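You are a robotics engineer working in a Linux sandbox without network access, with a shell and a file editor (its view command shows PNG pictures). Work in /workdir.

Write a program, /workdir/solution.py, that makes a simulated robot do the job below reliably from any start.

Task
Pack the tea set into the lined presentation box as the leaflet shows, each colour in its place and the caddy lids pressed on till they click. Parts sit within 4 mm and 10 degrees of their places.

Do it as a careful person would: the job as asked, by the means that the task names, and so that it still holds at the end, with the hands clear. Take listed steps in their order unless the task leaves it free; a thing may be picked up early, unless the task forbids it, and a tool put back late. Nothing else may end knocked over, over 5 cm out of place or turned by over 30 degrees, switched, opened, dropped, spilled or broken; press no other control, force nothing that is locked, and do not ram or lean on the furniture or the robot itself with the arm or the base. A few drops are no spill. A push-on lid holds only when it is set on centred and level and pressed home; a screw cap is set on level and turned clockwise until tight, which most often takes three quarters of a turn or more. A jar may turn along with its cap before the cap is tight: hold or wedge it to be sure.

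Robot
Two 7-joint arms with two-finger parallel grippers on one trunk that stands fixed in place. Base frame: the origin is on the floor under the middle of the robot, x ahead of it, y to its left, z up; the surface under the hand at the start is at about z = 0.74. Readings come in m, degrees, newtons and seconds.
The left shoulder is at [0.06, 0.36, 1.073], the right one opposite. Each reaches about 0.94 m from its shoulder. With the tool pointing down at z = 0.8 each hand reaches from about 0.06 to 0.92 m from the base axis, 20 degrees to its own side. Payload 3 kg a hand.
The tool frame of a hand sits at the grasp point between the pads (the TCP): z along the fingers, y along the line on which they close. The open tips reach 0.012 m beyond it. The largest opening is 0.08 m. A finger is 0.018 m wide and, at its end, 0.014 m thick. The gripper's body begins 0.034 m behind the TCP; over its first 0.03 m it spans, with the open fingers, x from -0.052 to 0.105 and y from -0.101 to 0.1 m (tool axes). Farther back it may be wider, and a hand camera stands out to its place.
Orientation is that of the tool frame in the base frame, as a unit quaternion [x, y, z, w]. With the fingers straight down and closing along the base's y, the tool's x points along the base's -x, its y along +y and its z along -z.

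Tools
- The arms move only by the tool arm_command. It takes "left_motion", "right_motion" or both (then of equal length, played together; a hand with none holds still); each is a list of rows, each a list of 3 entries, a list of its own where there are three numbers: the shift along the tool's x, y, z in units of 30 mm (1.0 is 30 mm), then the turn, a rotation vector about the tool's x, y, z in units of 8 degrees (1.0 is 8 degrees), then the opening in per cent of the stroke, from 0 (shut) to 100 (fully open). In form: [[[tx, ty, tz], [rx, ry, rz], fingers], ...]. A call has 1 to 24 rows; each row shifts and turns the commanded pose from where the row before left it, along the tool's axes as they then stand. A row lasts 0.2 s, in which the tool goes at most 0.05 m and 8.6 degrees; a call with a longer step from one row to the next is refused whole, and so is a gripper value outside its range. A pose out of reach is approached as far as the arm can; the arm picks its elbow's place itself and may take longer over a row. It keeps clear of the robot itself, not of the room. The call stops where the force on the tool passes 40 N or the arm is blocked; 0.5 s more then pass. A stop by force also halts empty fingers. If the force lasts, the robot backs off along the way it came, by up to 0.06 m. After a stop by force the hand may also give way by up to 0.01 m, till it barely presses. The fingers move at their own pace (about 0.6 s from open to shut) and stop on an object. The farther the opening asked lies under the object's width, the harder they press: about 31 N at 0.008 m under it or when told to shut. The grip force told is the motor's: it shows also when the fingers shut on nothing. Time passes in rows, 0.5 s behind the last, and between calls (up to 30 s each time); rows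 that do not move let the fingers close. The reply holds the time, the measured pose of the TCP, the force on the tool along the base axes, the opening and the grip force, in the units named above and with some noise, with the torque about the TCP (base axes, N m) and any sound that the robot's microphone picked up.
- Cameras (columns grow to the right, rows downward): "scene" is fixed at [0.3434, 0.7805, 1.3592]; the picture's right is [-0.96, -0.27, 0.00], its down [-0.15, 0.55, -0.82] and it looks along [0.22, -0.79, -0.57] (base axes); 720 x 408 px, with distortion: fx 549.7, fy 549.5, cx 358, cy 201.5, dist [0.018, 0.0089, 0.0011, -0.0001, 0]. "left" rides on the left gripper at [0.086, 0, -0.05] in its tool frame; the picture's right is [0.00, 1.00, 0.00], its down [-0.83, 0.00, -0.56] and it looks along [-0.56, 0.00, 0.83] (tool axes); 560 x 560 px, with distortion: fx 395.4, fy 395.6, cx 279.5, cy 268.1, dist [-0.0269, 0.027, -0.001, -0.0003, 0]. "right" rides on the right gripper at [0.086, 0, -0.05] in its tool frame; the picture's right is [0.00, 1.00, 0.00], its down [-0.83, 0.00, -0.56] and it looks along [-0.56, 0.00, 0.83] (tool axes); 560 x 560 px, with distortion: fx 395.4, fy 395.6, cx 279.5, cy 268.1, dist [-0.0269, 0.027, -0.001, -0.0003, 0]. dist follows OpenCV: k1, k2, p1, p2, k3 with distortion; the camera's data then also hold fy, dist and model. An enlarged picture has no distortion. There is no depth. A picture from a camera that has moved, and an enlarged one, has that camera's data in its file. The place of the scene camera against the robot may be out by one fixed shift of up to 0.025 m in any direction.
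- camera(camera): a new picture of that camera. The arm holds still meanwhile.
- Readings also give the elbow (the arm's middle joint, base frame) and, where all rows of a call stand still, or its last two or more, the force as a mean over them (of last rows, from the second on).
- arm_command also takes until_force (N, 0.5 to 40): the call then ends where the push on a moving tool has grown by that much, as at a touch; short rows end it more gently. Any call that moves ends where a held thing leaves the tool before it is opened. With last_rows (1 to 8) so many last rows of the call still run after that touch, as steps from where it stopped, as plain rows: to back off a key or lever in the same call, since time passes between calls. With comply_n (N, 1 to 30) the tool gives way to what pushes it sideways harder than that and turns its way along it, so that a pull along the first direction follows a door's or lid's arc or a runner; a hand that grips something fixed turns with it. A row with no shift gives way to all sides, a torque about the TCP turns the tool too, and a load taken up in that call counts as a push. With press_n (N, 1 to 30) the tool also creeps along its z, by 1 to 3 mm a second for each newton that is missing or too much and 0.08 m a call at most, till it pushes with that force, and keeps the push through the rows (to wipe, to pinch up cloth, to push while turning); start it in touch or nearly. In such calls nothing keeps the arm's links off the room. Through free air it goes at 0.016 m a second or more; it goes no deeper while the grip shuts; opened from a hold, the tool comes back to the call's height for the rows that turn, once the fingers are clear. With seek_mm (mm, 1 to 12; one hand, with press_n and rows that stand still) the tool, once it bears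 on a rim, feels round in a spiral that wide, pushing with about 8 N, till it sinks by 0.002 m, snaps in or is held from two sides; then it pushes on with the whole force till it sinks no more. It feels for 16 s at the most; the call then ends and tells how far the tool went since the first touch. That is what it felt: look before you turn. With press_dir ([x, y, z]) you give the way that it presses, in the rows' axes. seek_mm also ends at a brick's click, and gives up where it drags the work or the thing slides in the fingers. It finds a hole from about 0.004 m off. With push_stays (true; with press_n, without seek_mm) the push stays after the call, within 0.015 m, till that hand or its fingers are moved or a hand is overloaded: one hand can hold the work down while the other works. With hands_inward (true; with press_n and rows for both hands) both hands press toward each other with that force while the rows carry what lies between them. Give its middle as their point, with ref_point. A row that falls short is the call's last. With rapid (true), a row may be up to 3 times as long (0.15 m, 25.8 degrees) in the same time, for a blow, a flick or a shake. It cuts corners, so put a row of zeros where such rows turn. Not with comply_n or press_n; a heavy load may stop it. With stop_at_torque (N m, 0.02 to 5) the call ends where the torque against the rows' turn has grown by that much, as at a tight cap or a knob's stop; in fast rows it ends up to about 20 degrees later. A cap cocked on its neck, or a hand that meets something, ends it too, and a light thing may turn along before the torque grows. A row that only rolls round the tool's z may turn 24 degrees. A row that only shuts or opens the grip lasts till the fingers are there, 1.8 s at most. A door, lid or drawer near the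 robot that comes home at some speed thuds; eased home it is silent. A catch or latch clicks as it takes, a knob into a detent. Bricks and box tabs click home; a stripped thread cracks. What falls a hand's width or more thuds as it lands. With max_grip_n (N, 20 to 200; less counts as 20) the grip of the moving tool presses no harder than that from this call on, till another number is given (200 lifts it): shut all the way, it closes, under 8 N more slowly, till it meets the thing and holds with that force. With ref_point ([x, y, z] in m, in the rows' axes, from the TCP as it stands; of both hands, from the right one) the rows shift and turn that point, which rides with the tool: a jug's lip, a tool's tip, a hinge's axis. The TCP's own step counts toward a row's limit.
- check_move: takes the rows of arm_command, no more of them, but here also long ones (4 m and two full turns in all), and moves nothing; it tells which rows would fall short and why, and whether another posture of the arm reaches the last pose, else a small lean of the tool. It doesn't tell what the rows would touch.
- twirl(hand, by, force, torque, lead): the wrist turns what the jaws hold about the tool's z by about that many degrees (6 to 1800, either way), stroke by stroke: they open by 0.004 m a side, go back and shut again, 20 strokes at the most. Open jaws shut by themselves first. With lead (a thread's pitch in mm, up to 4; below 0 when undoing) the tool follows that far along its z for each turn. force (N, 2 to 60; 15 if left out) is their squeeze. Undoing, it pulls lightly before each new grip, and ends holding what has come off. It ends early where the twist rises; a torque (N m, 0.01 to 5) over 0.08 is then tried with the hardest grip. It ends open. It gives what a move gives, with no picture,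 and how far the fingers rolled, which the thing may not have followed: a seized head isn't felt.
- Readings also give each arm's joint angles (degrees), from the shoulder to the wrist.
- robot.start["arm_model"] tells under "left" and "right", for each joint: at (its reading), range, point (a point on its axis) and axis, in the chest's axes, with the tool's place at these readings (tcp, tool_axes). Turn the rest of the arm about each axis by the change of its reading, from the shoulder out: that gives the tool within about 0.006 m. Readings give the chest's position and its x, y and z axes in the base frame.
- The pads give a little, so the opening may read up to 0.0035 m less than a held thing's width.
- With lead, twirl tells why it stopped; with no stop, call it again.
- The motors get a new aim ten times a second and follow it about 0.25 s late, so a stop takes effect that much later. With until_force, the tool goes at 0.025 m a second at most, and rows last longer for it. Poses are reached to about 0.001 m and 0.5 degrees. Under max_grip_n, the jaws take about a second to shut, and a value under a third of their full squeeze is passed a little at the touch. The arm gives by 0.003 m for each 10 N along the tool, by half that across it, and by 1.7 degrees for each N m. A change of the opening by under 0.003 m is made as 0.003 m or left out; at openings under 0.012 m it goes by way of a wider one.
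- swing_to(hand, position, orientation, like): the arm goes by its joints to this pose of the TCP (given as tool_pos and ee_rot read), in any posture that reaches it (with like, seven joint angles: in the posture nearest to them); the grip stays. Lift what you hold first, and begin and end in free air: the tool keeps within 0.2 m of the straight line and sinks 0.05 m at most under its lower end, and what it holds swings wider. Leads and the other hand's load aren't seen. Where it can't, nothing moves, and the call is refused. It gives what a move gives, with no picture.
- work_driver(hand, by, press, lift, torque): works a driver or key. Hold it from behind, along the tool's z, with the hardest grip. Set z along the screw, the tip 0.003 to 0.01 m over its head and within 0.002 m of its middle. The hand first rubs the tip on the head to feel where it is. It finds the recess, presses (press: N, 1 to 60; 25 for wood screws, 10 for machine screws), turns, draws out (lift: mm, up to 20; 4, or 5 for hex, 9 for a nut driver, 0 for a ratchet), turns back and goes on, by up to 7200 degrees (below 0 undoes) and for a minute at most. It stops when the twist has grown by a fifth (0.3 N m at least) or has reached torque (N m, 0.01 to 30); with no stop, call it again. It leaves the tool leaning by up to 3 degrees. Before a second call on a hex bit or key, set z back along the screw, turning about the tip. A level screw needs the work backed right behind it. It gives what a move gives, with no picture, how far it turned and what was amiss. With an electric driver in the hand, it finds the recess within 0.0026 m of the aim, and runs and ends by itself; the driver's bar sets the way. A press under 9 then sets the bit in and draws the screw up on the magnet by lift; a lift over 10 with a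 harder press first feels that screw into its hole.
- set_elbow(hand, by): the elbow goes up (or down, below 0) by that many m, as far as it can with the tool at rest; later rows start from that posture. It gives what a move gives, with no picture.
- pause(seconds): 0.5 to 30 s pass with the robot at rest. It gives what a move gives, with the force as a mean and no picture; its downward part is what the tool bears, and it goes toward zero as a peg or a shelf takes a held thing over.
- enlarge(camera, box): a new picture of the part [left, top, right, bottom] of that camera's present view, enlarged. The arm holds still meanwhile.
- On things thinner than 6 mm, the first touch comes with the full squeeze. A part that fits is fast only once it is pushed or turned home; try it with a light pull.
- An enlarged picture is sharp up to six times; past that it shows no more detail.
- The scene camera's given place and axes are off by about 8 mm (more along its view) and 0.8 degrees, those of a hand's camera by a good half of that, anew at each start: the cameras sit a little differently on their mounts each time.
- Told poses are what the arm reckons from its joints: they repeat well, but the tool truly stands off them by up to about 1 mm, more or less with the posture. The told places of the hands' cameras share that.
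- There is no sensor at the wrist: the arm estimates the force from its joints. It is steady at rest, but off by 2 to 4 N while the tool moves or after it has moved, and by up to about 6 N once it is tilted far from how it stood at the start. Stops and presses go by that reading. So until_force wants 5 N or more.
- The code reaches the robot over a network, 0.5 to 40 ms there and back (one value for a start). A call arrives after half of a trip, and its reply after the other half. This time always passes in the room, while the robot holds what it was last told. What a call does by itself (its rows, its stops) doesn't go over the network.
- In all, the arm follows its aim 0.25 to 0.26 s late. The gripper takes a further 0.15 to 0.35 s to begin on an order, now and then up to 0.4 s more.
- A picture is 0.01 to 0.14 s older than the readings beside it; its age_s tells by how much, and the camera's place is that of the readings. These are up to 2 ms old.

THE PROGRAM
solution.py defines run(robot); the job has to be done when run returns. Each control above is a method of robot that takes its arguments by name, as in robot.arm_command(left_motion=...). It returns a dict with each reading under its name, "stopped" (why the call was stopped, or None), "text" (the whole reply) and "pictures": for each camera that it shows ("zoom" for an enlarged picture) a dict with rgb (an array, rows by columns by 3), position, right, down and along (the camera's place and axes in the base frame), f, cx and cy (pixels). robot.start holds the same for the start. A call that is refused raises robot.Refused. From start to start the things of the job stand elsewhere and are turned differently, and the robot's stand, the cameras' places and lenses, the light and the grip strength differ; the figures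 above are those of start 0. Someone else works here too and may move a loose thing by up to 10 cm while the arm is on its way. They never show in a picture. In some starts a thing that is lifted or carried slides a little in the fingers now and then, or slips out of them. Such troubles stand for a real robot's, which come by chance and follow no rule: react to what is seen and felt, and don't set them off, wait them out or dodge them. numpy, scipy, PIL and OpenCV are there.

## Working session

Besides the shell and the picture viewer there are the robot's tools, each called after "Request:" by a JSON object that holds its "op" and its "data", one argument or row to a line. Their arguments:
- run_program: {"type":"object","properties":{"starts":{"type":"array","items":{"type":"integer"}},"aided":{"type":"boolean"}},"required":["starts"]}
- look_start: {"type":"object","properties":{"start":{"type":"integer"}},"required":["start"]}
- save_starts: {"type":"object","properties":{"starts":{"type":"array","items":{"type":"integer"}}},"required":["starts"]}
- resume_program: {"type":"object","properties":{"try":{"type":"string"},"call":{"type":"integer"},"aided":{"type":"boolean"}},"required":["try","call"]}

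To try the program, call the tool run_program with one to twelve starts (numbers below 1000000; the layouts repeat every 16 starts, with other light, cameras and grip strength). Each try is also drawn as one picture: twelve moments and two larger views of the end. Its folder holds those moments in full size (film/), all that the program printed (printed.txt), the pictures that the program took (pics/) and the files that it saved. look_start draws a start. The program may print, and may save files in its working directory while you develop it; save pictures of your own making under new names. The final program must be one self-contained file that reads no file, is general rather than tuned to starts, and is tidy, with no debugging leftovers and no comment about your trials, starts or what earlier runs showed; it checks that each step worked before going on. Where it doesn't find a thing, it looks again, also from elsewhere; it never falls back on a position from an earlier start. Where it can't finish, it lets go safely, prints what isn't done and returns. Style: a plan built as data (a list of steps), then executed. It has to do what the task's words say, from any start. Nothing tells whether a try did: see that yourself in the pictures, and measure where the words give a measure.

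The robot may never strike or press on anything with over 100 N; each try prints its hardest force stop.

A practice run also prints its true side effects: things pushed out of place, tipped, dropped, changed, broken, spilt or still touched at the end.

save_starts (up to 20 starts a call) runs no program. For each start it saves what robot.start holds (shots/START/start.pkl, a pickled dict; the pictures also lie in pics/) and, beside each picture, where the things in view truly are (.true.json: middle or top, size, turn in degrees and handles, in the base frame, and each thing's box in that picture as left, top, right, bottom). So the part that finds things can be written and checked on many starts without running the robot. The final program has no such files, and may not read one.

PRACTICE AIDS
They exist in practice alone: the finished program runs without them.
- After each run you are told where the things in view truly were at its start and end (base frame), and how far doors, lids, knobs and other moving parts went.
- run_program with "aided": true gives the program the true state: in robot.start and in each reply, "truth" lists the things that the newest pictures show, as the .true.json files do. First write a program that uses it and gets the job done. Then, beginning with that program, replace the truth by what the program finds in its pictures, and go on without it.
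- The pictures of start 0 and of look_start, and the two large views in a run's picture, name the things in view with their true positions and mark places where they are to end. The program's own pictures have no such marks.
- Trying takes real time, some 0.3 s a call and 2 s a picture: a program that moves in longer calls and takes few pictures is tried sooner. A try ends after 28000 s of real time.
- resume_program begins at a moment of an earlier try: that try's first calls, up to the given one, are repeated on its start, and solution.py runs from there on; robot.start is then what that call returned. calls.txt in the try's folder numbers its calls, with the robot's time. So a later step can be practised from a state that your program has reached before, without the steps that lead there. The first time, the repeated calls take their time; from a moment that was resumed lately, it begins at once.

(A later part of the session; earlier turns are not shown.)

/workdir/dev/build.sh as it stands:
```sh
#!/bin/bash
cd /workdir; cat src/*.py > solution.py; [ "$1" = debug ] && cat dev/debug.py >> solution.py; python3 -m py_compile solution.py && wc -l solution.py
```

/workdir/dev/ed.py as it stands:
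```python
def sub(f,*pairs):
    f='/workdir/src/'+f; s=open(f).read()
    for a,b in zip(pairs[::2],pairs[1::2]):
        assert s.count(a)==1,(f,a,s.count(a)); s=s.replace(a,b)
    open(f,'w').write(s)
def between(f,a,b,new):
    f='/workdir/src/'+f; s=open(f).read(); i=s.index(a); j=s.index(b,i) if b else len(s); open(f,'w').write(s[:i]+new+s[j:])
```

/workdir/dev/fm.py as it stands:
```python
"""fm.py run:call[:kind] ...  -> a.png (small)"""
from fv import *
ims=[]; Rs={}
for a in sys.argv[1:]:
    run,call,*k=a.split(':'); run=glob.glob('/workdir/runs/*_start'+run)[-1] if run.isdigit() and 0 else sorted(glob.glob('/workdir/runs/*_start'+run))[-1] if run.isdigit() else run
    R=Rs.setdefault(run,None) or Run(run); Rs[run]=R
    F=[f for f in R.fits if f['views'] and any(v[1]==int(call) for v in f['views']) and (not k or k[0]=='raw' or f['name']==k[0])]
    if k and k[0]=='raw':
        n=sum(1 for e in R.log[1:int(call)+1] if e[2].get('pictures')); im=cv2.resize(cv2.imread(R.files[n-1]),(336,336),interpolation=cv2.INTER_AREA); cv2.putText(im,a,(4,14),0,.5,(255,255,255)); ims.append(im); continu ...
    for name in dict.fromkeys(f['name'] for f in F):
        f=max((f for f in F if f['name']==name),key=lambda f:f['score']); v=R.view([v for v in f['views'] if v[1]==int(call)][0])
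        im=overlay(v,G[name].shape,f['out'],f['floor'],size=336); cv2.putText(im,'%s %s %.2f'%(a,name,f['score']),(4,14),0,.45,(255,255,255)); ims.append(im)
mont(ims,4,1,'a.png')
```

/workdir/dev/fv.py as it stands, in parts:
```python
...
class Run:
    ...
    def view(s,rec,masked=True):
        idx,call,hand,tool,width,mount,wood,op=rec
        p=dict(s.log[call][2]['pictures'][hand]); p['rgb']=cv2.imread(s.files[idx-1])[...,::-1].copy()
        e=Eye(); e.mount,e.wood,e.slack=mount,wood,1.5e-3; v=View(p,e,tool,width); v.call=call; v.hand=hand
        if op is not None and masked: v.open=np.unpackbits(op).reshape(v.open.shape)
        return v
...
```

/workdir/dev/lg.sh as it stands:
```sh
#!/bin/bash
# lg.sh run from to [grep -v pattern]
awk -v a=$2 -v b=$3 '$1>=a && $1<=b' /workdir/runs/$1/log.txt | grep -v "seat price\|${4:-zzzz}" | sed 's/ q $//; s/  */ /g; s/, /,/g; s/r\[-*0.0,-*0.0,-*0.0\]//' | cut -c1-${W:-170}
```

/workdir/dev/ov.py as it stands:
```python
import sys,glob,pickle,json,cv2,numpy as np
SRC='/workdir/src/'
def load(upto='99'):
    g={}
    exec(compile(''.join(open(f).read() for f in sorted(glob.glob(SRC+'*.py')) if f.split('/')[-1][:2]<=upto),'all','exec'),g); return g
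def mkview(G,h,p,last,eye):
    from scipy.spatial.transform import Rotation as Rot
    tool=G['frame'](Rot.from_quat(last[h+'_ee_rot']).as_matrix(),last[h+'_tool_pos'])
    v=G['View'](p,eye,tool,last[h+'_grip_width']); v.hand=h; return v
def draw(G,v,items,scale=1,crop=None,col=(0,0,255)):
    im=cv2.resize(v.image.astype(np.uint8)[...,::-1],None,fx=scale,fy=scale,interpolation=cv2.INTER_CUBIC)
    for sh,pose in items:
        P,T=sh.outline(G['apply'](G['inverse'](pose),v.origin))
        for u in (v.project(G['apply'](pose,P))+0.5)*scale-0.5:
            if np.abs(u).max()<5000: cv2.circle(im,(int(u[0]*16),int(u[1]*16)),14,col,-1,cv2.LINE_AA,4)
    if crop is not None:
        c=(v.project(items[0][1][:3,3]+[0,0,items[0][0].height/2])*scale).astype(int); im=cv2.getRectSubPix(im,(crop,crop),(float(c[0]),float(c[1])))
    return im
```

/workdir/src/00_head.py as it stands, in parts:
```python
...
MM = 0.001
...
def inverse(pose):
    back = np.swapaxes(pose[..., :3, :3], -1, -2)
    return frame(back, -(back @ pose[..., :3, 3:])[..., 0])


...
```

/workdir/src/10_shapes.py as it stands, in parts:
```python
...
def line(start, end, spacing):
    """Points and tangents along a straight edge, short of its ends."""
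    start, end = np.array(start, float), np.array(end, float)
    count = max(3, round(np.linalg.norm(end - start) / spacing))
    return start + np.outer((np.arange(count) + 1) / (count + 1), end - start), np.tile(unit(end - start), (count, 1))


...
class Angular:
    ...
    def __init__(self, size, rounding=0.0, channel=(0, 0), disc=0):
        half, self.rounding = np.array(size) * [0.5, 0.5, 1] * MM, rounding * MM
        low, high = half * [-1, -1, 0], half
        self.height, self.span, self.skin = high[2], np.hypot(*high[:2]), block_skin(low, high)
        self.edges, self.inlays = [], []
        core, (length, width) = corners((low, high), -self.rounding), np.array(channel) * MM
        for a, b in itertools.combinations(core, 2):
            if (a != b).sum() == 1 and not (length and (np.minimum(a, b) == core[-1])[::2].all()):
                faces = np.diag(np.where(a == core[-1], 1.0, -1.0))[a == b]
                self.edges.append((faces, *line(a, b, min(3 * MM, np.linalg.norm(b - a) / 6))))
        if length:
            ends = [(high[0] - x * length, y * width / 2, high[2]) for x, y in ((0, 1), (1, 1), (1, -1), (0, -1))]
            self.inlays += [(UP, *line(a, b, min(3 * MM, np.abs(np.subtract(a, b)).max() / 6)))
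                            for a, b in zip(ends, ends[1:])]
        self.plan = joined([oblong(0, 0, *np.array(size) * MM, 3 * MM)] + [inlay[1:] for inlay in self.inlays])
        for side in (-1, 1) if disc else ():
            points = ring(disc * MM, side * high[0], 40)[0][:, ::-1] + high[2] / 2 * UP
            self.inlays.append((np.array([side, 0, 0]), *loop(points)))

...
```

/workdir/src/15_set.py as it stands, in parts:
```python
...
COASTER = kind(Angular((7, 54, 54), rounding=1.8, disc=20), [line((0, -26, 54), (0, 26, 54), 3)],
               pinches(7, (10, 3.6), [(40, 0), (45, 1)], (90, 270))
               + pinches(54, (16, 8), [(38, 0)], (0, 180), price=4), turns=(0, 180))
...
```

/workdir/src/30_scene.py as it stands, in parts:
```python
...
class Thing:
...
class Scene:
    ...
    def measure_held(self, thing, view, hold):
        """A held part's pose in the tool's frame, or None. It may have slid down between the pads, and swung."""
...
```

Request:
{"op": "resume_program", "data": {
  "try": "019_start67",
  "call": 326
}}

```text
start 67: the program ran to its end; ended at 704 s after 41 calls; force stops 0; side effects: none; picture: runs/022_start67/film.png
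truly, at the start (base frame, m): lined presentation box middle [0.669, -0.047, 0.759], turned -87.0 degrees; tasting cup middle [0.424, 0.235, 0.754], turned 58.0 degrees; tasting cup middle [0.457, -0.072, 0.754], turned 173.0 degrees; tasting cup middle [0.574, 0.202, 0.754], turned -26.0 degrees; tasting cup middle [0.655, 0.27, 0.754], turned -70.0 degrees; tasting cup middle [0.748, 0.218, 0.754], turned 89.0 degrees; tasting cup middle [0.674, 0.188, 0.754], turned -155.0 degrees; little teapot middle [0.937, 0.239, 0.765], turned -105.0 degrees; little teapot lid middle [0.791, 0.284, 0.754], turned 109.0 degrees; sharing pitcher middle [0.846, -0.185, 0.764], turned 89.0 degrees; tea strainer middle [0.846, -0.087, 0.75], turned 88.0 degrees; sample caddy middle [0.612, -0.327, 0.765], turned -88.0 degrees; sample caddy middle [0.427, -0.235, 0.765], turned 52.0 degrees; cup coaster middle [0.779, -0.283, 0.772], turned -82.0 degrees; cup coaster middle [0.783, -0.307, 0.772], turned -82.0 degrees; cup coaster middle [0.786, -0.332, 0.772], turned -82.0 degrees
truly, at the end (base frame, m): lined presentation box middle [0.669, -0.047, 0.759], turned -87.0 degrees; tasting cup middle [0.651, 0.081, 0.764], turned 155.0 degrees; tasting cup middle [0.588, 0.076, 0.764], turned -111.0 degrees; tasting cup middle [0.592, 0.013, 0.764], turned 19.0 degrees; little teapot middle [0.732, -0.01, 0.776], turned -89.0 degrees; little teapot lid middle [0.733, -0.018, 0.805], turned -89.0 degrees; tea strainer middle [0.739, -0.106, 0.796], turned -38.0 degrees; sample caddy middle [0.726, 0.088, 0.775], turned -28.0 degrees; bamboo tea scoop middle [0.864, -0.327, 0.748], turned 76.0 degrees; sample caddy lid middle [0.726, 0.088, 0.803], turned 150.0 degrees; coaster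 holder middle [0.783, -0.319, 0.748], turned -82.0 degrees; tallest upright middle [0.785, -0.47, 0.813], turned -90.0 degrees; tall upright middle [0.785, -0.502, 0.803], turned -90.0 degrees; medium upright middle [0.785, -0.534, 0.788], turned -90.0 degrees; upright holder middle [0.785, -0.55, 0.749], turned -90.0 degrees; bud vase middle [0.675, -0.5, 0.78], turned 90.0 degrees
```

```bash
cd /workdir/dev && sed 's/  */ /g; s/, /,/g' ../runs/022_start67/log.txt | grep -v " move \|feel n5 " | cut -c1-170; ./build.sh debug
```

```text
 1 0.0 fit SCOOP pic [1] score 0.87 seen 0.83 d[-0.1,-0.1,0.0] r[0.0,0.0,-0.0]
 1 0.0 #### TRIAL 0 5
 4 641.3 r feel n15 STOP z 32.6 err [1.2,-0.1,5.6] 0.7deg w 0.0 F [-2.3,0.0,-0.4] q 
 4 641.3 in part frame [-27.9,-0.2,32.6]
 5 643.8 r feel n10 z 31.8 err [1.0,0.1,-0.8] 0.5deg w 0.0 F [0.8,-0.6,4.5] q 
 8 647.1 fit SCOOP pic [8] score 0.91 seen 0.83 d[-0.3,-2.5,0.0] r[0.0,0.0,-1.1]
 8 647.1 #### TRIAL 2.5 5
 11 652.9 r feel n14 STOP z 34.2 err [0.8,-0.4,7.2] 0.2deg w 0.0 F [-1.4,-0.9,-0.8] q 
 11 652.9 in part frame [-28.2,-2.3,34.2]
 12 655.6 r feel n11 z 31.8 err [0.6,-0.5,-2.4] 0.3deg w 0.0 F [1.6,-0.6,4.0] q 
 15 658.9 fit SCOOP pic [15] score 0.83 seen 0.90 d[-2.8,-4.7,0.0] r[0.0,0.0,-0.5]
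 15 658.9 #### TRIAL -2.5 5
 18 665.0 r feel n14 STOP z 31.6 err [1.2,-0.8,4.6] 0.3deg w 0.0 F [-1.5,-0.7,-0.5] q 
 18 665.0 in part frame [-28.5,2.1,31.6]
 19 667.5 r feel n10 z 32.0 err [1.6,-0.2,0.4] 0.6deg w 0.0 F [3.0,-1.0,6.0] q 
 22 670.8 fit SCOOP pic [22] score 0.87 seen 0.83 d[3.0,0.0,0.0] r[0.0,0.0,-0.9]
 22 670.8 #### TRIAL 4 5
 25 676.3 r feel n15 STOP z 35.1 err [0.7,-0.8,8.1] 0.3deg w 0.0 F [-0.7,-0.8,0.7] q 
 25 676.3 in part frame [-28.6,-3.9,35.1]
 26 679.0 r feel n11 z 31.7 err [0.6,-0.7,-3.4] 0.5deg w 0.0 F [1.0,-3.0,5.5] q 
 29 682.3 fit SCOOP pic [29] score 0.60 seen 0.82 d[0.4,-3.6,0.0] r[0.0,0.0,-1.1]
 29 682.3 #### TRIAL -4 5
 32 687.8 r feel n15 STOP z 36.2 err [-0.1,-0.4,9.2] 0.3deg w 0.0 F [-1.4,0.1,1.1] q 
 32 687.8 in part frame [-28.4,5.0,36.2]
 33 690.3 r feel n10 z 31.0 err [0.6,-0.5,-5.2] 0.2deg w 0.0 F [-1.5,-0.4,3.3] q 
 35 692.5 fit SCOOP pic [35] score 0.63 seen 1.00 d[0.9,-4.0,0.0] r[0.0,0.0,0.6]
 35 692.5 fit SCOOP pic [35] score 0.64 seen 1.00 d[2.4,-0.0,0.0] r[0.0,0.0,-0.0]
 35 692.5 #### TRIAL -5 5
 38 698.7 r feel n15 STOP z 32.1 err [1.0,0.7,5.1] 0.3deg w 0.0 F [-1.8,-1.2,-0.3] q 
 38 698.7 in part frame [-27.1,5.2,32.1]
 39 701.4 r feel n11 z 25.1 err [1.2,-1.5,-7.0] 0.3deg w 0.0 F [1.7,-0.9,2.3] q 
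 41 703.8 fit SCOOP pic [41] score 0.34 seen 1.00 d[-1.0,-1.0,0.0] r[0.0,0.0,0.2]
 41 703.8 fit SCOOP pic [41] score 0.33 seen 1.00 d[-0.2,0.0,0.0] r[0.0,0.0,-0.0]
 41 703.8 #### LOST
 41 703.8 END real 54 cpu 6
2049 solution.py
```

```bash
cd /workdir/dev && export OMP_NUM_THREADS=1 OPENBLAS_NUM_THREADS=1 && grep -h -B1 -A1 "feel n1 " ../runs/01[6789]_start*/log.txt | sed 's/  */ /g; s/, /,/g' | cut -c1-200 | head -40; grep -c "feel n1 " ../runs/01[6789]_start*/log.txt | grep -v ":0"; cat > s1.py <<'EOF'
import pickle,glob,numpy as np
rows=[]
for d in sorted(glob.glob('/workdir/runs/01[6789]_start*')):
    try: F=pickle.load(open(d+'/fits.pkl','rb'))
    except Exception: continue
    for f in F:
        if f['name']=='BOX': rows.append((f['score'],f['seen'],np.linalg.norm((f['out']-f['pose'])[:2,3])*1e3,d[-7:],f['views'][0][1] if f['views'] else -1,len(f['views'])))
a=np.array([r[:3] for r in rows]); print(len(a))
for lo,hi in ((0,.03),(.03,.08),(.08,.15),(.15,.3),(.3,9)):
    m=(a[:,1]>=lo)&(a[:,1]<hi); print(lo,hi,m.sum(),np.histogram(a[m,0],[0,.4,.5,.6,.7,.8,.85,.9,1.01])[0], 'shift', np.percentile(a[m,2],[50,90,99]).round(1) if m.any() else '')
print([(round(r[0],2),round(r[1],2),round(r[2],1),r[3],r[4],r[5]) for r in rows if r[0]<.88 and r[1]>.08])
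EOF
python3 s1.py
```

```text
 78 176.7 TEXT the left tool went since the first touch: [0.0026,-0.0027,-0.0016]
 78 176.7 l feel n1 z 39.8 err [2.9,-2.9,-1.9] 1.5deg w 62.1 F [-0.3,6.0,5.6] q 
 79 178.8 l move n1 z 39.7 err [-0.2,0.0,-0.1] 0.2deg w 66.1 F [-0.5,-0.3,-1.0] q 
--
 198 410.2 TEXT the right tool went since the first touch: [-0.0001,0.0008,-0.0004]
 198 410.2 r feel n1 z 74.7 err [0.0,0.8,-1.2] 0.4deg w 44.3 F [0.3,-1.8,9.0] q 
 199 411.7 r move n1 z 74.8 err [-0.1,-0.2,0.1] 0.1deg w 58.3 F [0.7,-0.8,0.9] q 
--
 266 516.4 TEXT the right tool went since the first touch: [0.0045,-0.0003,-0.011] | stopped in row 1 (right hand): it sank and bears again,or is held from two sides; the commanded pose is now the mea
 266 516.4 r feel n1 STOP z 62.9 err [4.2,-0.4,-11.1] 2.0deg w 6.3 F [-1.5,0.2,2.6] q 
 267 517.4 r move n1 z 62.9 err [0.0,0.0,0.0] 0.0deg w 19.1 F [-1.2,0.2,0.9] q 
--
 167 359.4 TEXT the left tool went since the first touch: [-0.0004,-0.001,-0.0001]
 167 359.4 l feel n1 z 75.1 err [0.2,-1.3,-0.5] 0.5deg w 44.5 F [-0.6,0.6,10.1] q 
 168 360.9 l move n1 z 75.4 err [0.1,-0.3,0.3] 0.1deg w 58.5 F [-0.4,-0.8,2.3] q 
--
 274 551.9 TEXT the right tool went since the first touch: [-0.003,-0.0016,-0.0096]
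 274 551.9 r feel n1 z 64.9 err [-2.5,-1.7,-9.9] 0.7deg w 6.6 F [4.4,-7.5,10.9] q 
 275 553.4 r move n1 z 65.0 err [0.0,-0.3,0.1] 0.1deg w 19.4 F [-0.2,0.6,1.0] q 
--
 345 671.0 TEXT the right tool went since the first touch: [0.0048,0.0007,-0.0098]
 345 671.0 r feel n1 z 65.8 err [4.9,0.8,-10.2] 2.0deg w 6.5 F [-6.1,2.7,7.9] q 
 346 672.6 r move n1 z 66.0 err [0.0,-0.1,0.2] 0.0deg w 8.9 F [0.5,-0.9,-0.2] q 
../runs/016_start18/log.txt:1
../runs/016_start20/log.txt:1
../runs/017_start26/log.txt:1
../runs/018_start32/log.txt:1
../runs/019_start39/log.txt:1
../runs/019_start41/log.txt:1
725
0 0.03 12 [8 0 0 0 0 0 0 4] shift [0.  0.3 0.5]
0.03 0.08 43 [ 0  0  0  0  0  0  6 37] shift [0.5 0.8 1.5]
0.08 0.15 301 [  0   0   0   0   0   0   1 300] shift [0.4 1.3 2. ]
0.15 0.3 270 [  2   0   2   0   0   0   0 266] shift [0.5 1.4 3.5]
0.3 9 99 [ 0  0  2  0  0  0  0 97] shift [0.4 1.5 5.4]
[(0.5, np.float64(1.05), np.float64(4.3), 'start39', 280, 3), (0.6, np.float64(1.61), np.float64(5.3), 'start39', 286, 3), (0.57, np.float64(0.26), np.float64(4.1), 'start39', 298, 1), (0.3, np.float64(0.25), np.float64(1.1), 'start39', 301, 1), (0.6, np.float64(0.18), np.float64(2.5), 'start41', 363, 1), (0.39, np.float64(0.17), np.float64(0.5), 'start41', 368, 1)]
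```

```bash
cd /workdir/dev && export OMP_NUM_THREADS=1 OPENBLAS_NUM_THREADS=1 && cat h2.py h3.py h4.py | head -70; ./lg.sh 019_start41 330 372 "held" | cut -c1-130; python3 fm.py 39:260:COASTER 39:266:COASTER 41:337:COASTER 41:342:COASTER 2>&1 | tail -1;  grep -n "fit COASTER.*held" ../runs/019_start39/log.txt | awk '{print $2}' | uniq | tr '\n' ' '; grep "fit COASTER.*held" ../runs/019_start41/log.txt | awk '{print $1}' | uniq | tr '\n' ' '
```

```text
"""in-hand search under pretended slides"""
from fv import *
import collections,time
rng=np.random.default_rng(int(sys.argv[1])); S=Scene(); rows=collections.defaultdict(list)
def d(a,b,tool):
    t=tool[:3,:3].T@(a[:3,3]-b[:3,3])*1e3; r=np.degrees(Rotation.from_matrix(tool[:3,:3].T@a[:3,:3]@b[:3,:3].T@tool[:3,:3]).as_rotvec()); return np.r_[t,r[1]]
cnt=collections.Counter()
for run in sys.argv[2:]:
    R=Run(run); seen=set()
    for f in R.fits:
        if f['pivot'] is None: continue
        rec=f['views'][0]
        if rec[1] in seen: continue
        seen.add(rec[1]); cnt[run,f['name']]+=1
        if f['name']=='CUP' and cnt[run,'CUP']>3: continue
        v=R.view(rec); th=Thing('x',G[f['name']]); T=v.tool; hold=inverse(T)@f['pose']; t=time.time()
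        h0=S.measure_held(th,v,hold); t0=time.time()-t
        if h0 is None: print(run,rec[1],f['name'],'None'); continue
        e0=d(T@h0,T@hold,T)
        if np.abs(e0).max()>3: print(run,rec[1],f['name'],'moved',e0.round(1))
        sl=(-T[2,:3]*rng.uniform(2,15)+[rng.normal(0,.7),0,0])*1e-3; sw=np.radians(rng.normal(0,2)).clip(-.35,.35)
        fake=inverse(twisted(np.eye(4),np.r_[sl,0,sw,0],np.zeros(3)))@h0; t=time.time()
        h1=S.measure_held(th,v,fake); t1=time.time()-t
        e=np.full(4,99.) if h1 is None else d(T@h1,T@h0,T)
        rows[f['name']].append(np.r_[np.abs(e),t0,t1])
        if (np.abs(e)>[1.5,1.5,2,3]).any(): print('  bad',run[-2:],rec[1],f['name'],(sl*1e3).round(1),np.degrees(sw).round(),'err',e.round(1))
for k,r in rows.items(): r=np.array(r); print(k,len(r),'med',np.median(r,0).round(2),'tmax',r[:,-1].max().round(1))
from fv import *
S=Scene(); ims=[]
for a in sys.argv[1:]:
    run,call=a.split(':'); R=Run(sorted(glob.glob('/workdir/runs/*_start'+run))[-1])
    f=next(f for f in R.fits if f['pivot'] is not None and f['views'][0][1]==int(call)); v=R.view(f['views'][0]); th=Thing('x',G[f['name']])
    h=S.measure_held(th,v,inverse(v.tool)@f['pose']); p=v.tool@h if h is not None else f['pose']
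    print(a,fit(th.shape,p,[v],on_table(1e-4)).score); ims.append(overlay(v,th.shape,p,size=336))
mont(ims,4,1,'a.png')
from fv import *
ims=[]
for run,call in (('019_start41',337),('019_start39',266),('019_start42',None)):
    R=Run(run); F=[f for f in R.fits if f['name']=='COASTER' and f['pivot'] is not None and (call is None or f['views'][0][1]==call)]; f=F[0]; v=R.view(f['views'][0])
    T=v.tool; res=[]
    for x,z,r in itertools.product(range(-8,9,2),range(-4,9,2),range(-12,13,3)):
        p=twisted(f['pose'],np.r_[T[:3,0]*x*MM+T[:3,2]*z*MM,np.radians(r)*T[:3,1]],T[:3,3])
        m=fit(COASTER.shape,p,[v],f['freedom']*.5,T[:3,3]); d=inverse(T)@m.pose@inverse(f['pose'])@T
        res.append((round(m.score,2),(d[:3,3]*1e3).round(1).tolist(),np.degrees(Rotation.from_matrix(d[:3,:3]).as_rotvec()).round(1).tolist(),m.pose))
    res.sort(key=lambda r:-r[0]); print(run); [print(r[:3]) for r in res[:6]]
    for p in (f['pose'],res[0][3]):
        im=overlay(v,COASTER.shape,p,size=900,whole=True)[300:,380:560]; ims.append(im)
mont(ims,6,1,'a.png')
 330 630.1 r move n14 z 126.3 err [-0.0,0.0,-0.7] 0.4deg w 17.3 F [-0.9,0.4,1.1] q [-7.0,44.0,30.0,91.0,-27.0,52.0,-140.0]
 331 630.1 fit COASTER pic [331] score 0.89 seen 1.00 d[0.3,1.3,0.0] r[0.0,0.0,-0.3]
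 331 630.1 final coaster 4 right direct price 1.5 [0.722,-0.146,0.797] [172.0,-0.0,0.0] open 17.0 0.2s
 332 632.8 r feel n10 z 83.5 err [0.3,-0.3,0.5] 0.4deg w 17.3 F [-0.6,-0.5,0.8]
 333 635.3 r feel n10 z 57.8 err [-0.7,0.2,0.8] 0.3deg w 17.3 F [-0.2,-1.2,2.0]
 334 636.4 r move n1 z 57.8 err [0.1,0.1,0.0] 0.0deg w 6.5 F [0.0,-1.0,2.2]
 335 637.9 r move n5 z 87.1 err [0.2,-0.3,-0.7] 0.0deg w 6.5 F [1.1,-1.7,-0.6]
 336 640.9 r move n12 z 104.2 err [0.4,0.4,-0.3] 0.4deg w 6.5 F [0.7,-0.5,1.4] q [0.0,40.0,33.0,103.0,-30.0,46.0,-132.0]
 337 640.9 fit BOX pic [337] score 0.95 seen 0.12 d[-0.2,-0.9,0.4] r[0.0,0.0,0.1]
 338 642.7 r feel n6 z 82.5 err [-0.2,0.5,-0.4] 0.3deg w 6.5 F [-0.2,-2.2,1.9]
 339 644.7 r feel n12 STOP z 76.0 err [0.1,-0.5,15.6] 0.3deg w 6.5 F [-0.4,-0.8,1.2]
 340 646.2 r move n5 z 104.3 err [-0.3,-0.2,-0.6] 0.1deg w 6.5 F [0.3,-1.1,-0.1]
 341 648.2 r move n7 z 104.8 err [0.3,0.5,-0.1] 0.4deg w 6.5 F [-0.6,-1.7,0.9]
 342 648.2 fit BOX pic [342] score 0.93 seen 0.14 d[0.0,0.2,0.1] 
 343 651.9 r feel n6 z 83.2 err [0.5,-0.5,-0.1] 0.3deg w 6.5 F [0.5,-1.5,2.0]
 344 653.9 r feel n12 STOP z 76.0 err [0.4,0.6,15.2] 0.3deg w 6.5 F [-1.5,-1.6,1.6]
 345 671.0 TEXT the right tool went since the first touch: [0.0048,0.0007,-0.0098]
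 345 671.0 r feel n1 z 65.8 err [4.9,0.8,-10.2] 2.0deg w 6.5 F [-6.1,2.7,7.9]
 346 672.6 r move n1 z 66.0 err [0.0,-0.1,0.2] 0.0deg w 8.9 F [0.5,-0.9,-0.2]
 347 674.7 r move n8 z 131.7 err [0.9,-2.9,-4.3] 0.5deg w 8.9 F [0.5,-0.8,0.3]
 348 675.8 r move n3 z 136.1 err [0.6,-0.2,0.1] 0.5deg w 8.9 F [0.6,-2.1,0.2]
 349 675.8 fit COASTER pic [349] score 0.57 seen 1.00 d[0.2,-0.6,0.0] r[0.0,-2.1,0.2]
 349 675.8 fit COASTER pic [349] score 0.60 seen 1.00 d[0.0,0.0,0.8] r[0.0,-1.9,-0.1]
 349 675.8 == CHOOSE coaster 1 left direct price 13.4 [0.713,-0.22,0.805] [-188.0,-33.0,-0.0] open 17.0 0.4s
 351 682.9 r move n28 z 340.3 err [1.3,-0.5,0.3] 0.6deg w 8.9 F [0.5,-1.1,0.3] q [-38.0,-40.0,17.0,152.0,12.0,67.0,-29.0]
 353 689.7 l move n29 z 134.8 err [-6.6,-3.0,-0.2] 0.7deg w 17.3 F [-2.2,-0.5,-0.6] q [29.0,72.0,34.0,47.0,-67.0,49.0,-116.0]
 354 690.8 l move n3 z 135.0 err [0.5,-0.0,0.0] 0.3deg w 17.3 F [-1.1,-0.8,-1.7]
 355 690.8 fit COASTER pic [355] score 0.95 seen 1.00 d[0.1,-0.1,0.0] r[0.0,0.0,0.4]
 355 690.8 final coaster 1 left direct price 12.2 [0.713,-0.22,0.805] [-187.0,-33.0,0.0] open 17.0 0.3s
 356 693.6 l feel n10 z 91.1 err [-0.5,0.0,0.1] 0.5deg w 17.3 F [-1.9,-1.2,-0.3]
 357 696.1 l feel n10 z 65.6 err [0.0,0.3,0.6] 0.2deg w 17.3 F [-1.0,-1.1,-1.7]
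 358 697.2 l move n1 z 65.7 err [0.0,0.0,0.1] 0.0deg w 6.2 F [-1.0,-1.0,-1.5]
 359 698.7 l move n5 z 95.6 err [0.2,-0.3,-0.1] 0.2deg w 6.2 F [-2.1,-1.6,-0.4]
 360 700.3 TEXT left hand out of reach,approached as far as the arm can: row 1
 362 709.4 l move n39 z 112.3 err [-1.0,-0.4,0.2] 0.4deg w 6.2 F [1.0,0.6,0.5] q [42.0,56.0,-26.0,68.0,32.0,94.0,13.0]
 363 709.4 fit BOX pic [363] score 0.60 seen 0.18 d[-1.7,1.8,-0.7] r[0.0,0.0,1.5]
 364 711.1 l feel n6 z 90.6 err [-0.1,0.5,0.3] 0.5deg w 6.2 F [0.4,0.0,0.3]
 365 713.0 l feel n12 STOP z 84.8 err [0.4,-0.6,17.0] 0.3deg w 6.2 F [0.5,-0.8,1.0]
 366 714.5 l move n5 z 112.4 err [-0.8,-0.2,0.1] 0.2deg w 6.2 F [-0.4,-0.6,-2.0]
 367 716.5 l move n7 z 111.7 err [0.6,0.5,-0.6] 0.3deg w 6.2 F [0.5,0.1,0.3]
 368 716.5 fit BOX pic [368] score 0.39 seen 0.17 d[-0.3,0.4,-1.6] r[0.0,0.0,0.5]
 368 716.5 fit BOX pic [368] score 0.94 seen 0.20 d[-2.6,8.8,0.2] r[0.0,0.0,1.6]
 369 719.0 l move n9 z 112.4 err [-0.4,-0.8,-0.1] 0.3deg w 6.2 F [1.3,-0.3,0.6] q [38.0,57.0,-23.0,64.0,31.0,95.0,15.0]
 370 719.0 fit BOX pic [370] score 0.98 seen 0.14 d[0.1,0.0,-0.1] 
 371 720.9 l feel n6 z 90.9 err [0.7,0.5,0.8] 0.3deg w 6.2 F [-0.6,0.2,0.1]
 372 724.2 l feel n13 STOP z 70.7 err [-0.7,-0.5,3.1] 0.2deg w 6.2 F [0.2,1.1,-0.2]
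266 271 298 301 303 317 330 343 310 323 337 342 363 368 370 
```

```bash
cd /workdir/dev && export OMP_NUM_THREADS=1 OPENBLAS_NUM_THREADS=1 && python3 h4.py
```

```text
019_start41
(0.85, [2.2, 0.1, -0.4], [0.0, -0.6, 0.1])
(0.85, [2.5, 0.1, -0.6], [0.0, -0.6, 0.1])
(0.81, [4.1, 0.1, -3.4], [0.0, -3.5, 0.0])
(0.81, [4.0, 0.1, -3.2], [0.0, -3.5, 0.0])
(0.8, [1.5, 0.1, -0.8], [-0.0, 1.0, 0.1])
(0.8, [1.7, 0.1, -0.9], [-0.0, 0.9, 0.1])
019_start39
(0.81, [3.7, 0.7, -2.0], [0.0, 0.7, 0.4])
(0.8, [-1.7, 0.7, 2.1], [-0.0, 0.7, 0.3])
(0.79, [0.3, 0.7, -0.1], [-0.0, -0.5, 0.3])
(0.78, [-3.5, 0.7, -3.3], [-0.0, 9.6, 0.3])
(0.78, [-3.4, 0.7, -3.4], [-0.0, 9.6, 0.3])
(0.77, [5.3, 0.8, -4.1], [0.0, -0.8, 0.4])
019_start42
(0.97, [0.2, 0.3, -0.7], [0.0, 0.9, 0.1])
(0.96, [-0.1, 0.3, -0.5], [-0.0, 1.0, 0.1])
(0.96, [0.1, 0.3, -0.6], [-0.0, 0.9, 0.1])
(0.96, [0.9, 0.3, -0.2], [0.0, -0.6, 0.1])
(0.93, [-2.2, 0.3, -2.2], [-0.0, 6.4, 0.1])
(0.93, [-2.0, 0.4, -2.4], [-0.0, 6.6, 0.1])
```

View /workdir/dev/a.png

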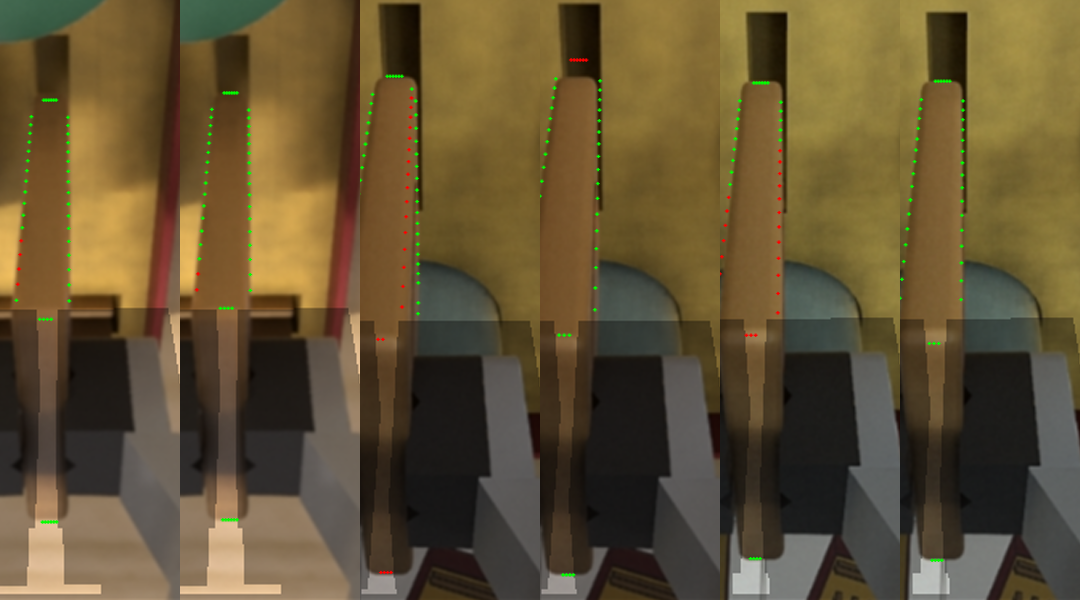

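```bash
cd /workdir/dev && export OMP_NUM_THREADS=1 OPENBLAS_NUM_THREADS=1 && cat > h5.py <<'EOF'
"""chosen holds of face-held coasters"""
from fv import *
S=Scene()
for d in sorted(glob.glob('/workdir/runs/01[6789]_start*')):
    try: R=Run(d)
    except Exception: continue
    seen=set(); out=[]
    for f in R.fits:
        if f['pivot'] is None or f['name']!='COASTER': continue
        rec=f['views'][0]
        if rec[1] in seen or rec[4]>.02: continue
        seen.add(rec[1]); v=R.view(rec); T=v.tool
        h=S.measure_held(Thing('x',COASTER),v,inverse(T)@f['pose'])
        if h is None: out.append('%d:None'%rec[1]); continue
        e=inverse(f['pose'])@T@h; s=np.sign(f['pose'][:3,1]@T[:3,0])
        out.append('%d:(%.1f %.1f %.1f)%.2f'%(rec[1],s*e[1,3]*1e3,e[2,3]*1e3,np.degrees(np.arcsin(e[2,1])),f['score']))
    print(d[-7:],' '.join(out))
EOF
python3 h5.py
```

```text
start16 299:(-0.7 -0.5 -0.5)0.87 302:(-0.4 0.6 -0.6)0.85 328:(-0.1 0.1 -0.8)0.80
start17 304:(-0.0 -1.6 -1.0)0.81 428:(-0.1 0.4 0.7)0.95 441:(-0.4 0.8 -0.7)0.90
start18 321:(-0.2 -0.2 0.9)0.84 334:(-0.1 0.1 1.2)0.85 339:(-0.6 0.2 -1.7)0.88 362:(-0.1 -0.1 0.4)0.95
start20 337:(-0.1 1.1 -0.5)0.83
start21 324:(0.7 -0.3 -1.3)0.84
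start22 323:(-0.1 0.7 -0.6)0.86
start23 275:(1.0 1.5 0.9)0.80 303:(-0.2 0.7 -1.2)0.80
start24 286:(-0.3 -0.4 1.0)0.82 312:(-0.5 1.0 -0.8)0.82
start25 289:(-0.2 0.5 0.6)0.81 316:(-0.2 1.3 1.1)0.89
start26 258:(-4.6 -4.3 -1.5)0.71 263:(-0.5 -0.1 -0.3)0.83 309:(-1.1 -1.4 0.0)0.78
start27 269:(1.2 1.3 0.9)0.83 309:(0.2 0.9 -0.3)0.86
start30 318:(0.5 -0.5 0.6)0.86
start31 278:(-0.3 0.5 0.4)0.87 317:(-0.8 0.2 0.9)0.81
start35 268:(-0.3 0.6 -1.0)0.94 308:(-0.5 0.0 -1.0)0.88
start29 264:(-0.6 1.3 -0.7)0.89 305:(0.4 0.9 -0.5)0.81
start32 306:(-1.0 -0.2 -1.1)0.78 321:(-0.5 0.7 0.7)0.72 335:(0.8 1.0 1.1)0.79
start33 285:(-0.7 0.5 1.2)0.91 325:(0.2 -1.1 0.8)0.68
start34 304:(0.0 0.9 -0.8)0.91
start36 312:(-0.5 0.6 -0.6)0.88 338:(0.5 0.4 -0.6)0.92
start37 270:(0.8 -1.0 -0.1)0.73 296:(1.6 2.4 -0.4)0.82
start38 299:(-0.5 0.7 0.8)0.80 325:(-0.2 0.5 -0.8)0.85
start44 299:(0.2 0.6 0.4)0.91 325:(0.5 -0.0 0.7)0.92
start45 266:(-0.2 0.5 -0.6)0.89 306:(0.0 1.4 -0.8)0.97
start46 266:(0.1 1.1 0.7)0.95 279:(-0.2 0.0 0.8)0.93
start47 286:(0.5 1.3 0.7)0.88
start51 348:(0.1 0.4 1.0)0.91
start39 266:(-3.3 -5.1 -1.2)0.60 271:(0.7 0.4 1.3)0.71 298:(-24.1 4.6 20.2)0.40 301:(-2.8 0.5 1.8)0.81 303:(0.5 1.0 -0.4)0.82 343:(-1.0 -1.8 0.5)0.57
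start40 266:(-0.2 0.3 -0.8)0.73 305:(0.9 1.1 -0.8)0.76
start41 337:(-0.3 -0.5 -0.2)0.74 342:(-0.6 -0.7 1.6)0.68 363:(-1.0 -0.2 0.3)0.96 368:(-0.2 -0.1 0.2)0.95 370:(-0.2 0.1 -0.2)0.92
start42 269:(1.0 0.6 1.0)0.97 308:(-0.3 0.9 -0.6)0.86
start43 265:(0.2 0.4 1.0)0.91 306:(-0.2 -5.0 -0.2)0.79
start48 320:(0.5 0.3 1.0)0.90 348:(-1.0 0.3 -0.7)0.92
start49 291:(-0.7 -1.0 0.4)0.91 318:(0.7 0.3 0.3)0.75
start50 322:(-0.0 0.8 -1.0)0.92
start52 366:(1.3 -0.2 1.1)0.86 371:(-0.1 0.2 -0.0)0.86 385:(-0.4 0.8 -0.6)0.92
start62 285:(-0.3 -0.4 0.5)0.76
start63 264:(1.1 1.1 1.1)0.87 303:(0.8 1.3 0.8)0.87
start67 319:(-0.8 0.2 -0.8)0.90
```

```bash
cd /workdir/dev && export OMP_NUM_THREADS=1 OPENBLAS_NUM_THREADS=1 && cat > e1.py <<'EOF'
from ed import *
sub('10_shapes.py','self.edges.append((faces, *line(a, b, min(3 * MM, np.linalg.norm(b - a) / 6))))',
 'self.edges.append((faces, *line(a, b, min(3 * MM, np.linalg.norm(b - a) / 12))))')
EOF
python3 e1.py; python3 h5.py | awk '{o=$1; for(i=2;i<=NF;i+=3) o=o" "$i" "$(i+1)" "$(i+2); print o}' | cut -c1-200
```

```text
start16 299:(-0.6 -0.4 -0.5)0.87 302:(-0.4 0.6 -0.6)0.85 328:(-0.1 0.1 -0.8)0.80
start17 304:(-0.0 -1.7 -1.0)0.81 428:(-0.0 0.4 0.7)0.95 441:(-0.3 0.8 -0.7)0.90
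start18 321:(-0.2 -0.2 1.0)0.84 334:(-0.1 0.1 1.2)0.85 339:(-0.6 0.2 -1.7)0.88 362:(-0.0 -0.0 0.4)0.95
start20 337:(-0.1 1.2 -0.6)0.83
start21 324:(-0.2 -0.8 0.8)0.84
start22 323:(-0.1 0.7 -0.6)0.86
start23 275:(1.0 1.5 0.8)0.80 303:(-0.2 0.7 -1.2)0.80
start24 286:(-0.3 -0.4 1.0)0.82 312:(-0.5 1.0 -0.8)0.82
start25 289:(-0.1 0.6 0.6)0.81 316:(-0.1 1.4 1.1)0.89
start26 258:(-0.9 1.3 -0.9)0.71 263:(-0.5 -0.0 -0.3)0.83 309:(-0.5 -0.1 -0.7)0.78
start27 269:(1.3 1.4 1.0)0.83 309:(0.5 1.8 -0.7)0.86
start30 318:(0.6 -0.5 0.6)0.86
start31 278:(-0.2 0.6 0.4)0.87 317:(-0.8 0.2 0.9)0.81
start35 268:(-0.3 0.6 -1.0)0.94 308:(-0.5 -0.0 -1.0)0.88
start29 264:(-0.6 1.3 -0.7)0.89 305:(0.4 0.9 -0.5)0.81
start32 306:(-1.0 -0.2 -1.0)0.78 321:(-0.5 0.7 0.7)0.72 335:(0.9 1.0 1.1)0.79
start33 285:(-0.7 0.5 1.2)0.91 325:(0.2 -1.1 0.8)0.68
start34 304:(0.0 0.9 -0.8)0.91
start36 312:(-0.4 0.6 -0.6)0.88 338:(0.5 0.4 -0.6)0.92
start37 270:(0.9 -1.0 -0.1)0.73 296:(1.0 2.0 1.1)0.82
start38 299:(-0.5 0.7 0.8)0.80 325:(-0.2 0.5 -0.8)0.85
start44 299:(0.2 0.6 0.4)0.91 325:(0.5 -0.0 0.7)0.92
start45 266:(0.5 0.9 1.0)0.89 306:(0.0 1.4 -0.8)0.97
start46 266:(0.1 1.1 0.7)0.95 279:(-0.2 0.0 0.9)0.93
start47 286:(0.5 1.3 0.7)0.88
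start51 348:(0.1 0.4 1.0)0.91
start39 266:(0.4 0.5 0.8)0.60 271:(0.8 0.7 1.1)0.71 298:(-25.6 7.5 21.2)0.40 301:(-2.9 0.5 1.9)0.81 303:(0.4 1.0 -0.4)0.82 343:(0.5 0.6 0.9)0.57
start40 266:(-0.4 -0.2 -0.6)0.73 305:(0.9 1.1 -0.8)0.76
start41 337:(-0.4 -0.5 -0.2)0.74 342:(-0.6 -0.6 1.6)0.68 363:(-1.0 -0.2 0.3)0.96 368:(-0.2 -0.1 0.2)0.95 370:(-0.2 0.1 -0.2)0.92
start42 269:(0.3 0.2 -0.6)0.97 308:(-0.3 0.9 -0.6)0.86
start43 265:(0.2 0.4 1.0)0.91 306:(-0.2 -4.9 -0.2)0.79
start48 320:(0.5 0.3 1.0)0.90 348:(-1.0 0.3 -0.7)0.92
start49 291:(-0.7 -1.0 0.4)0.91 318:(0.7 0.3 0.3)0.75
start50 322:(-0.0 0.8 -1.0)0.92
start52 366:(1.2 -0.2 1.2)0.86 371:(-0.1 0.2 -0.0)0.86 385:(-0.5 0.8 -0.6)0.92
start62 285:(1.2 1.2 -0.8)0.76
start63 264:(1.1 1.1 1.1)0.87 303:(0.8 1.3 0.8)0.87
start67 319:(-0.8 0.2 -0.9)0.90
```

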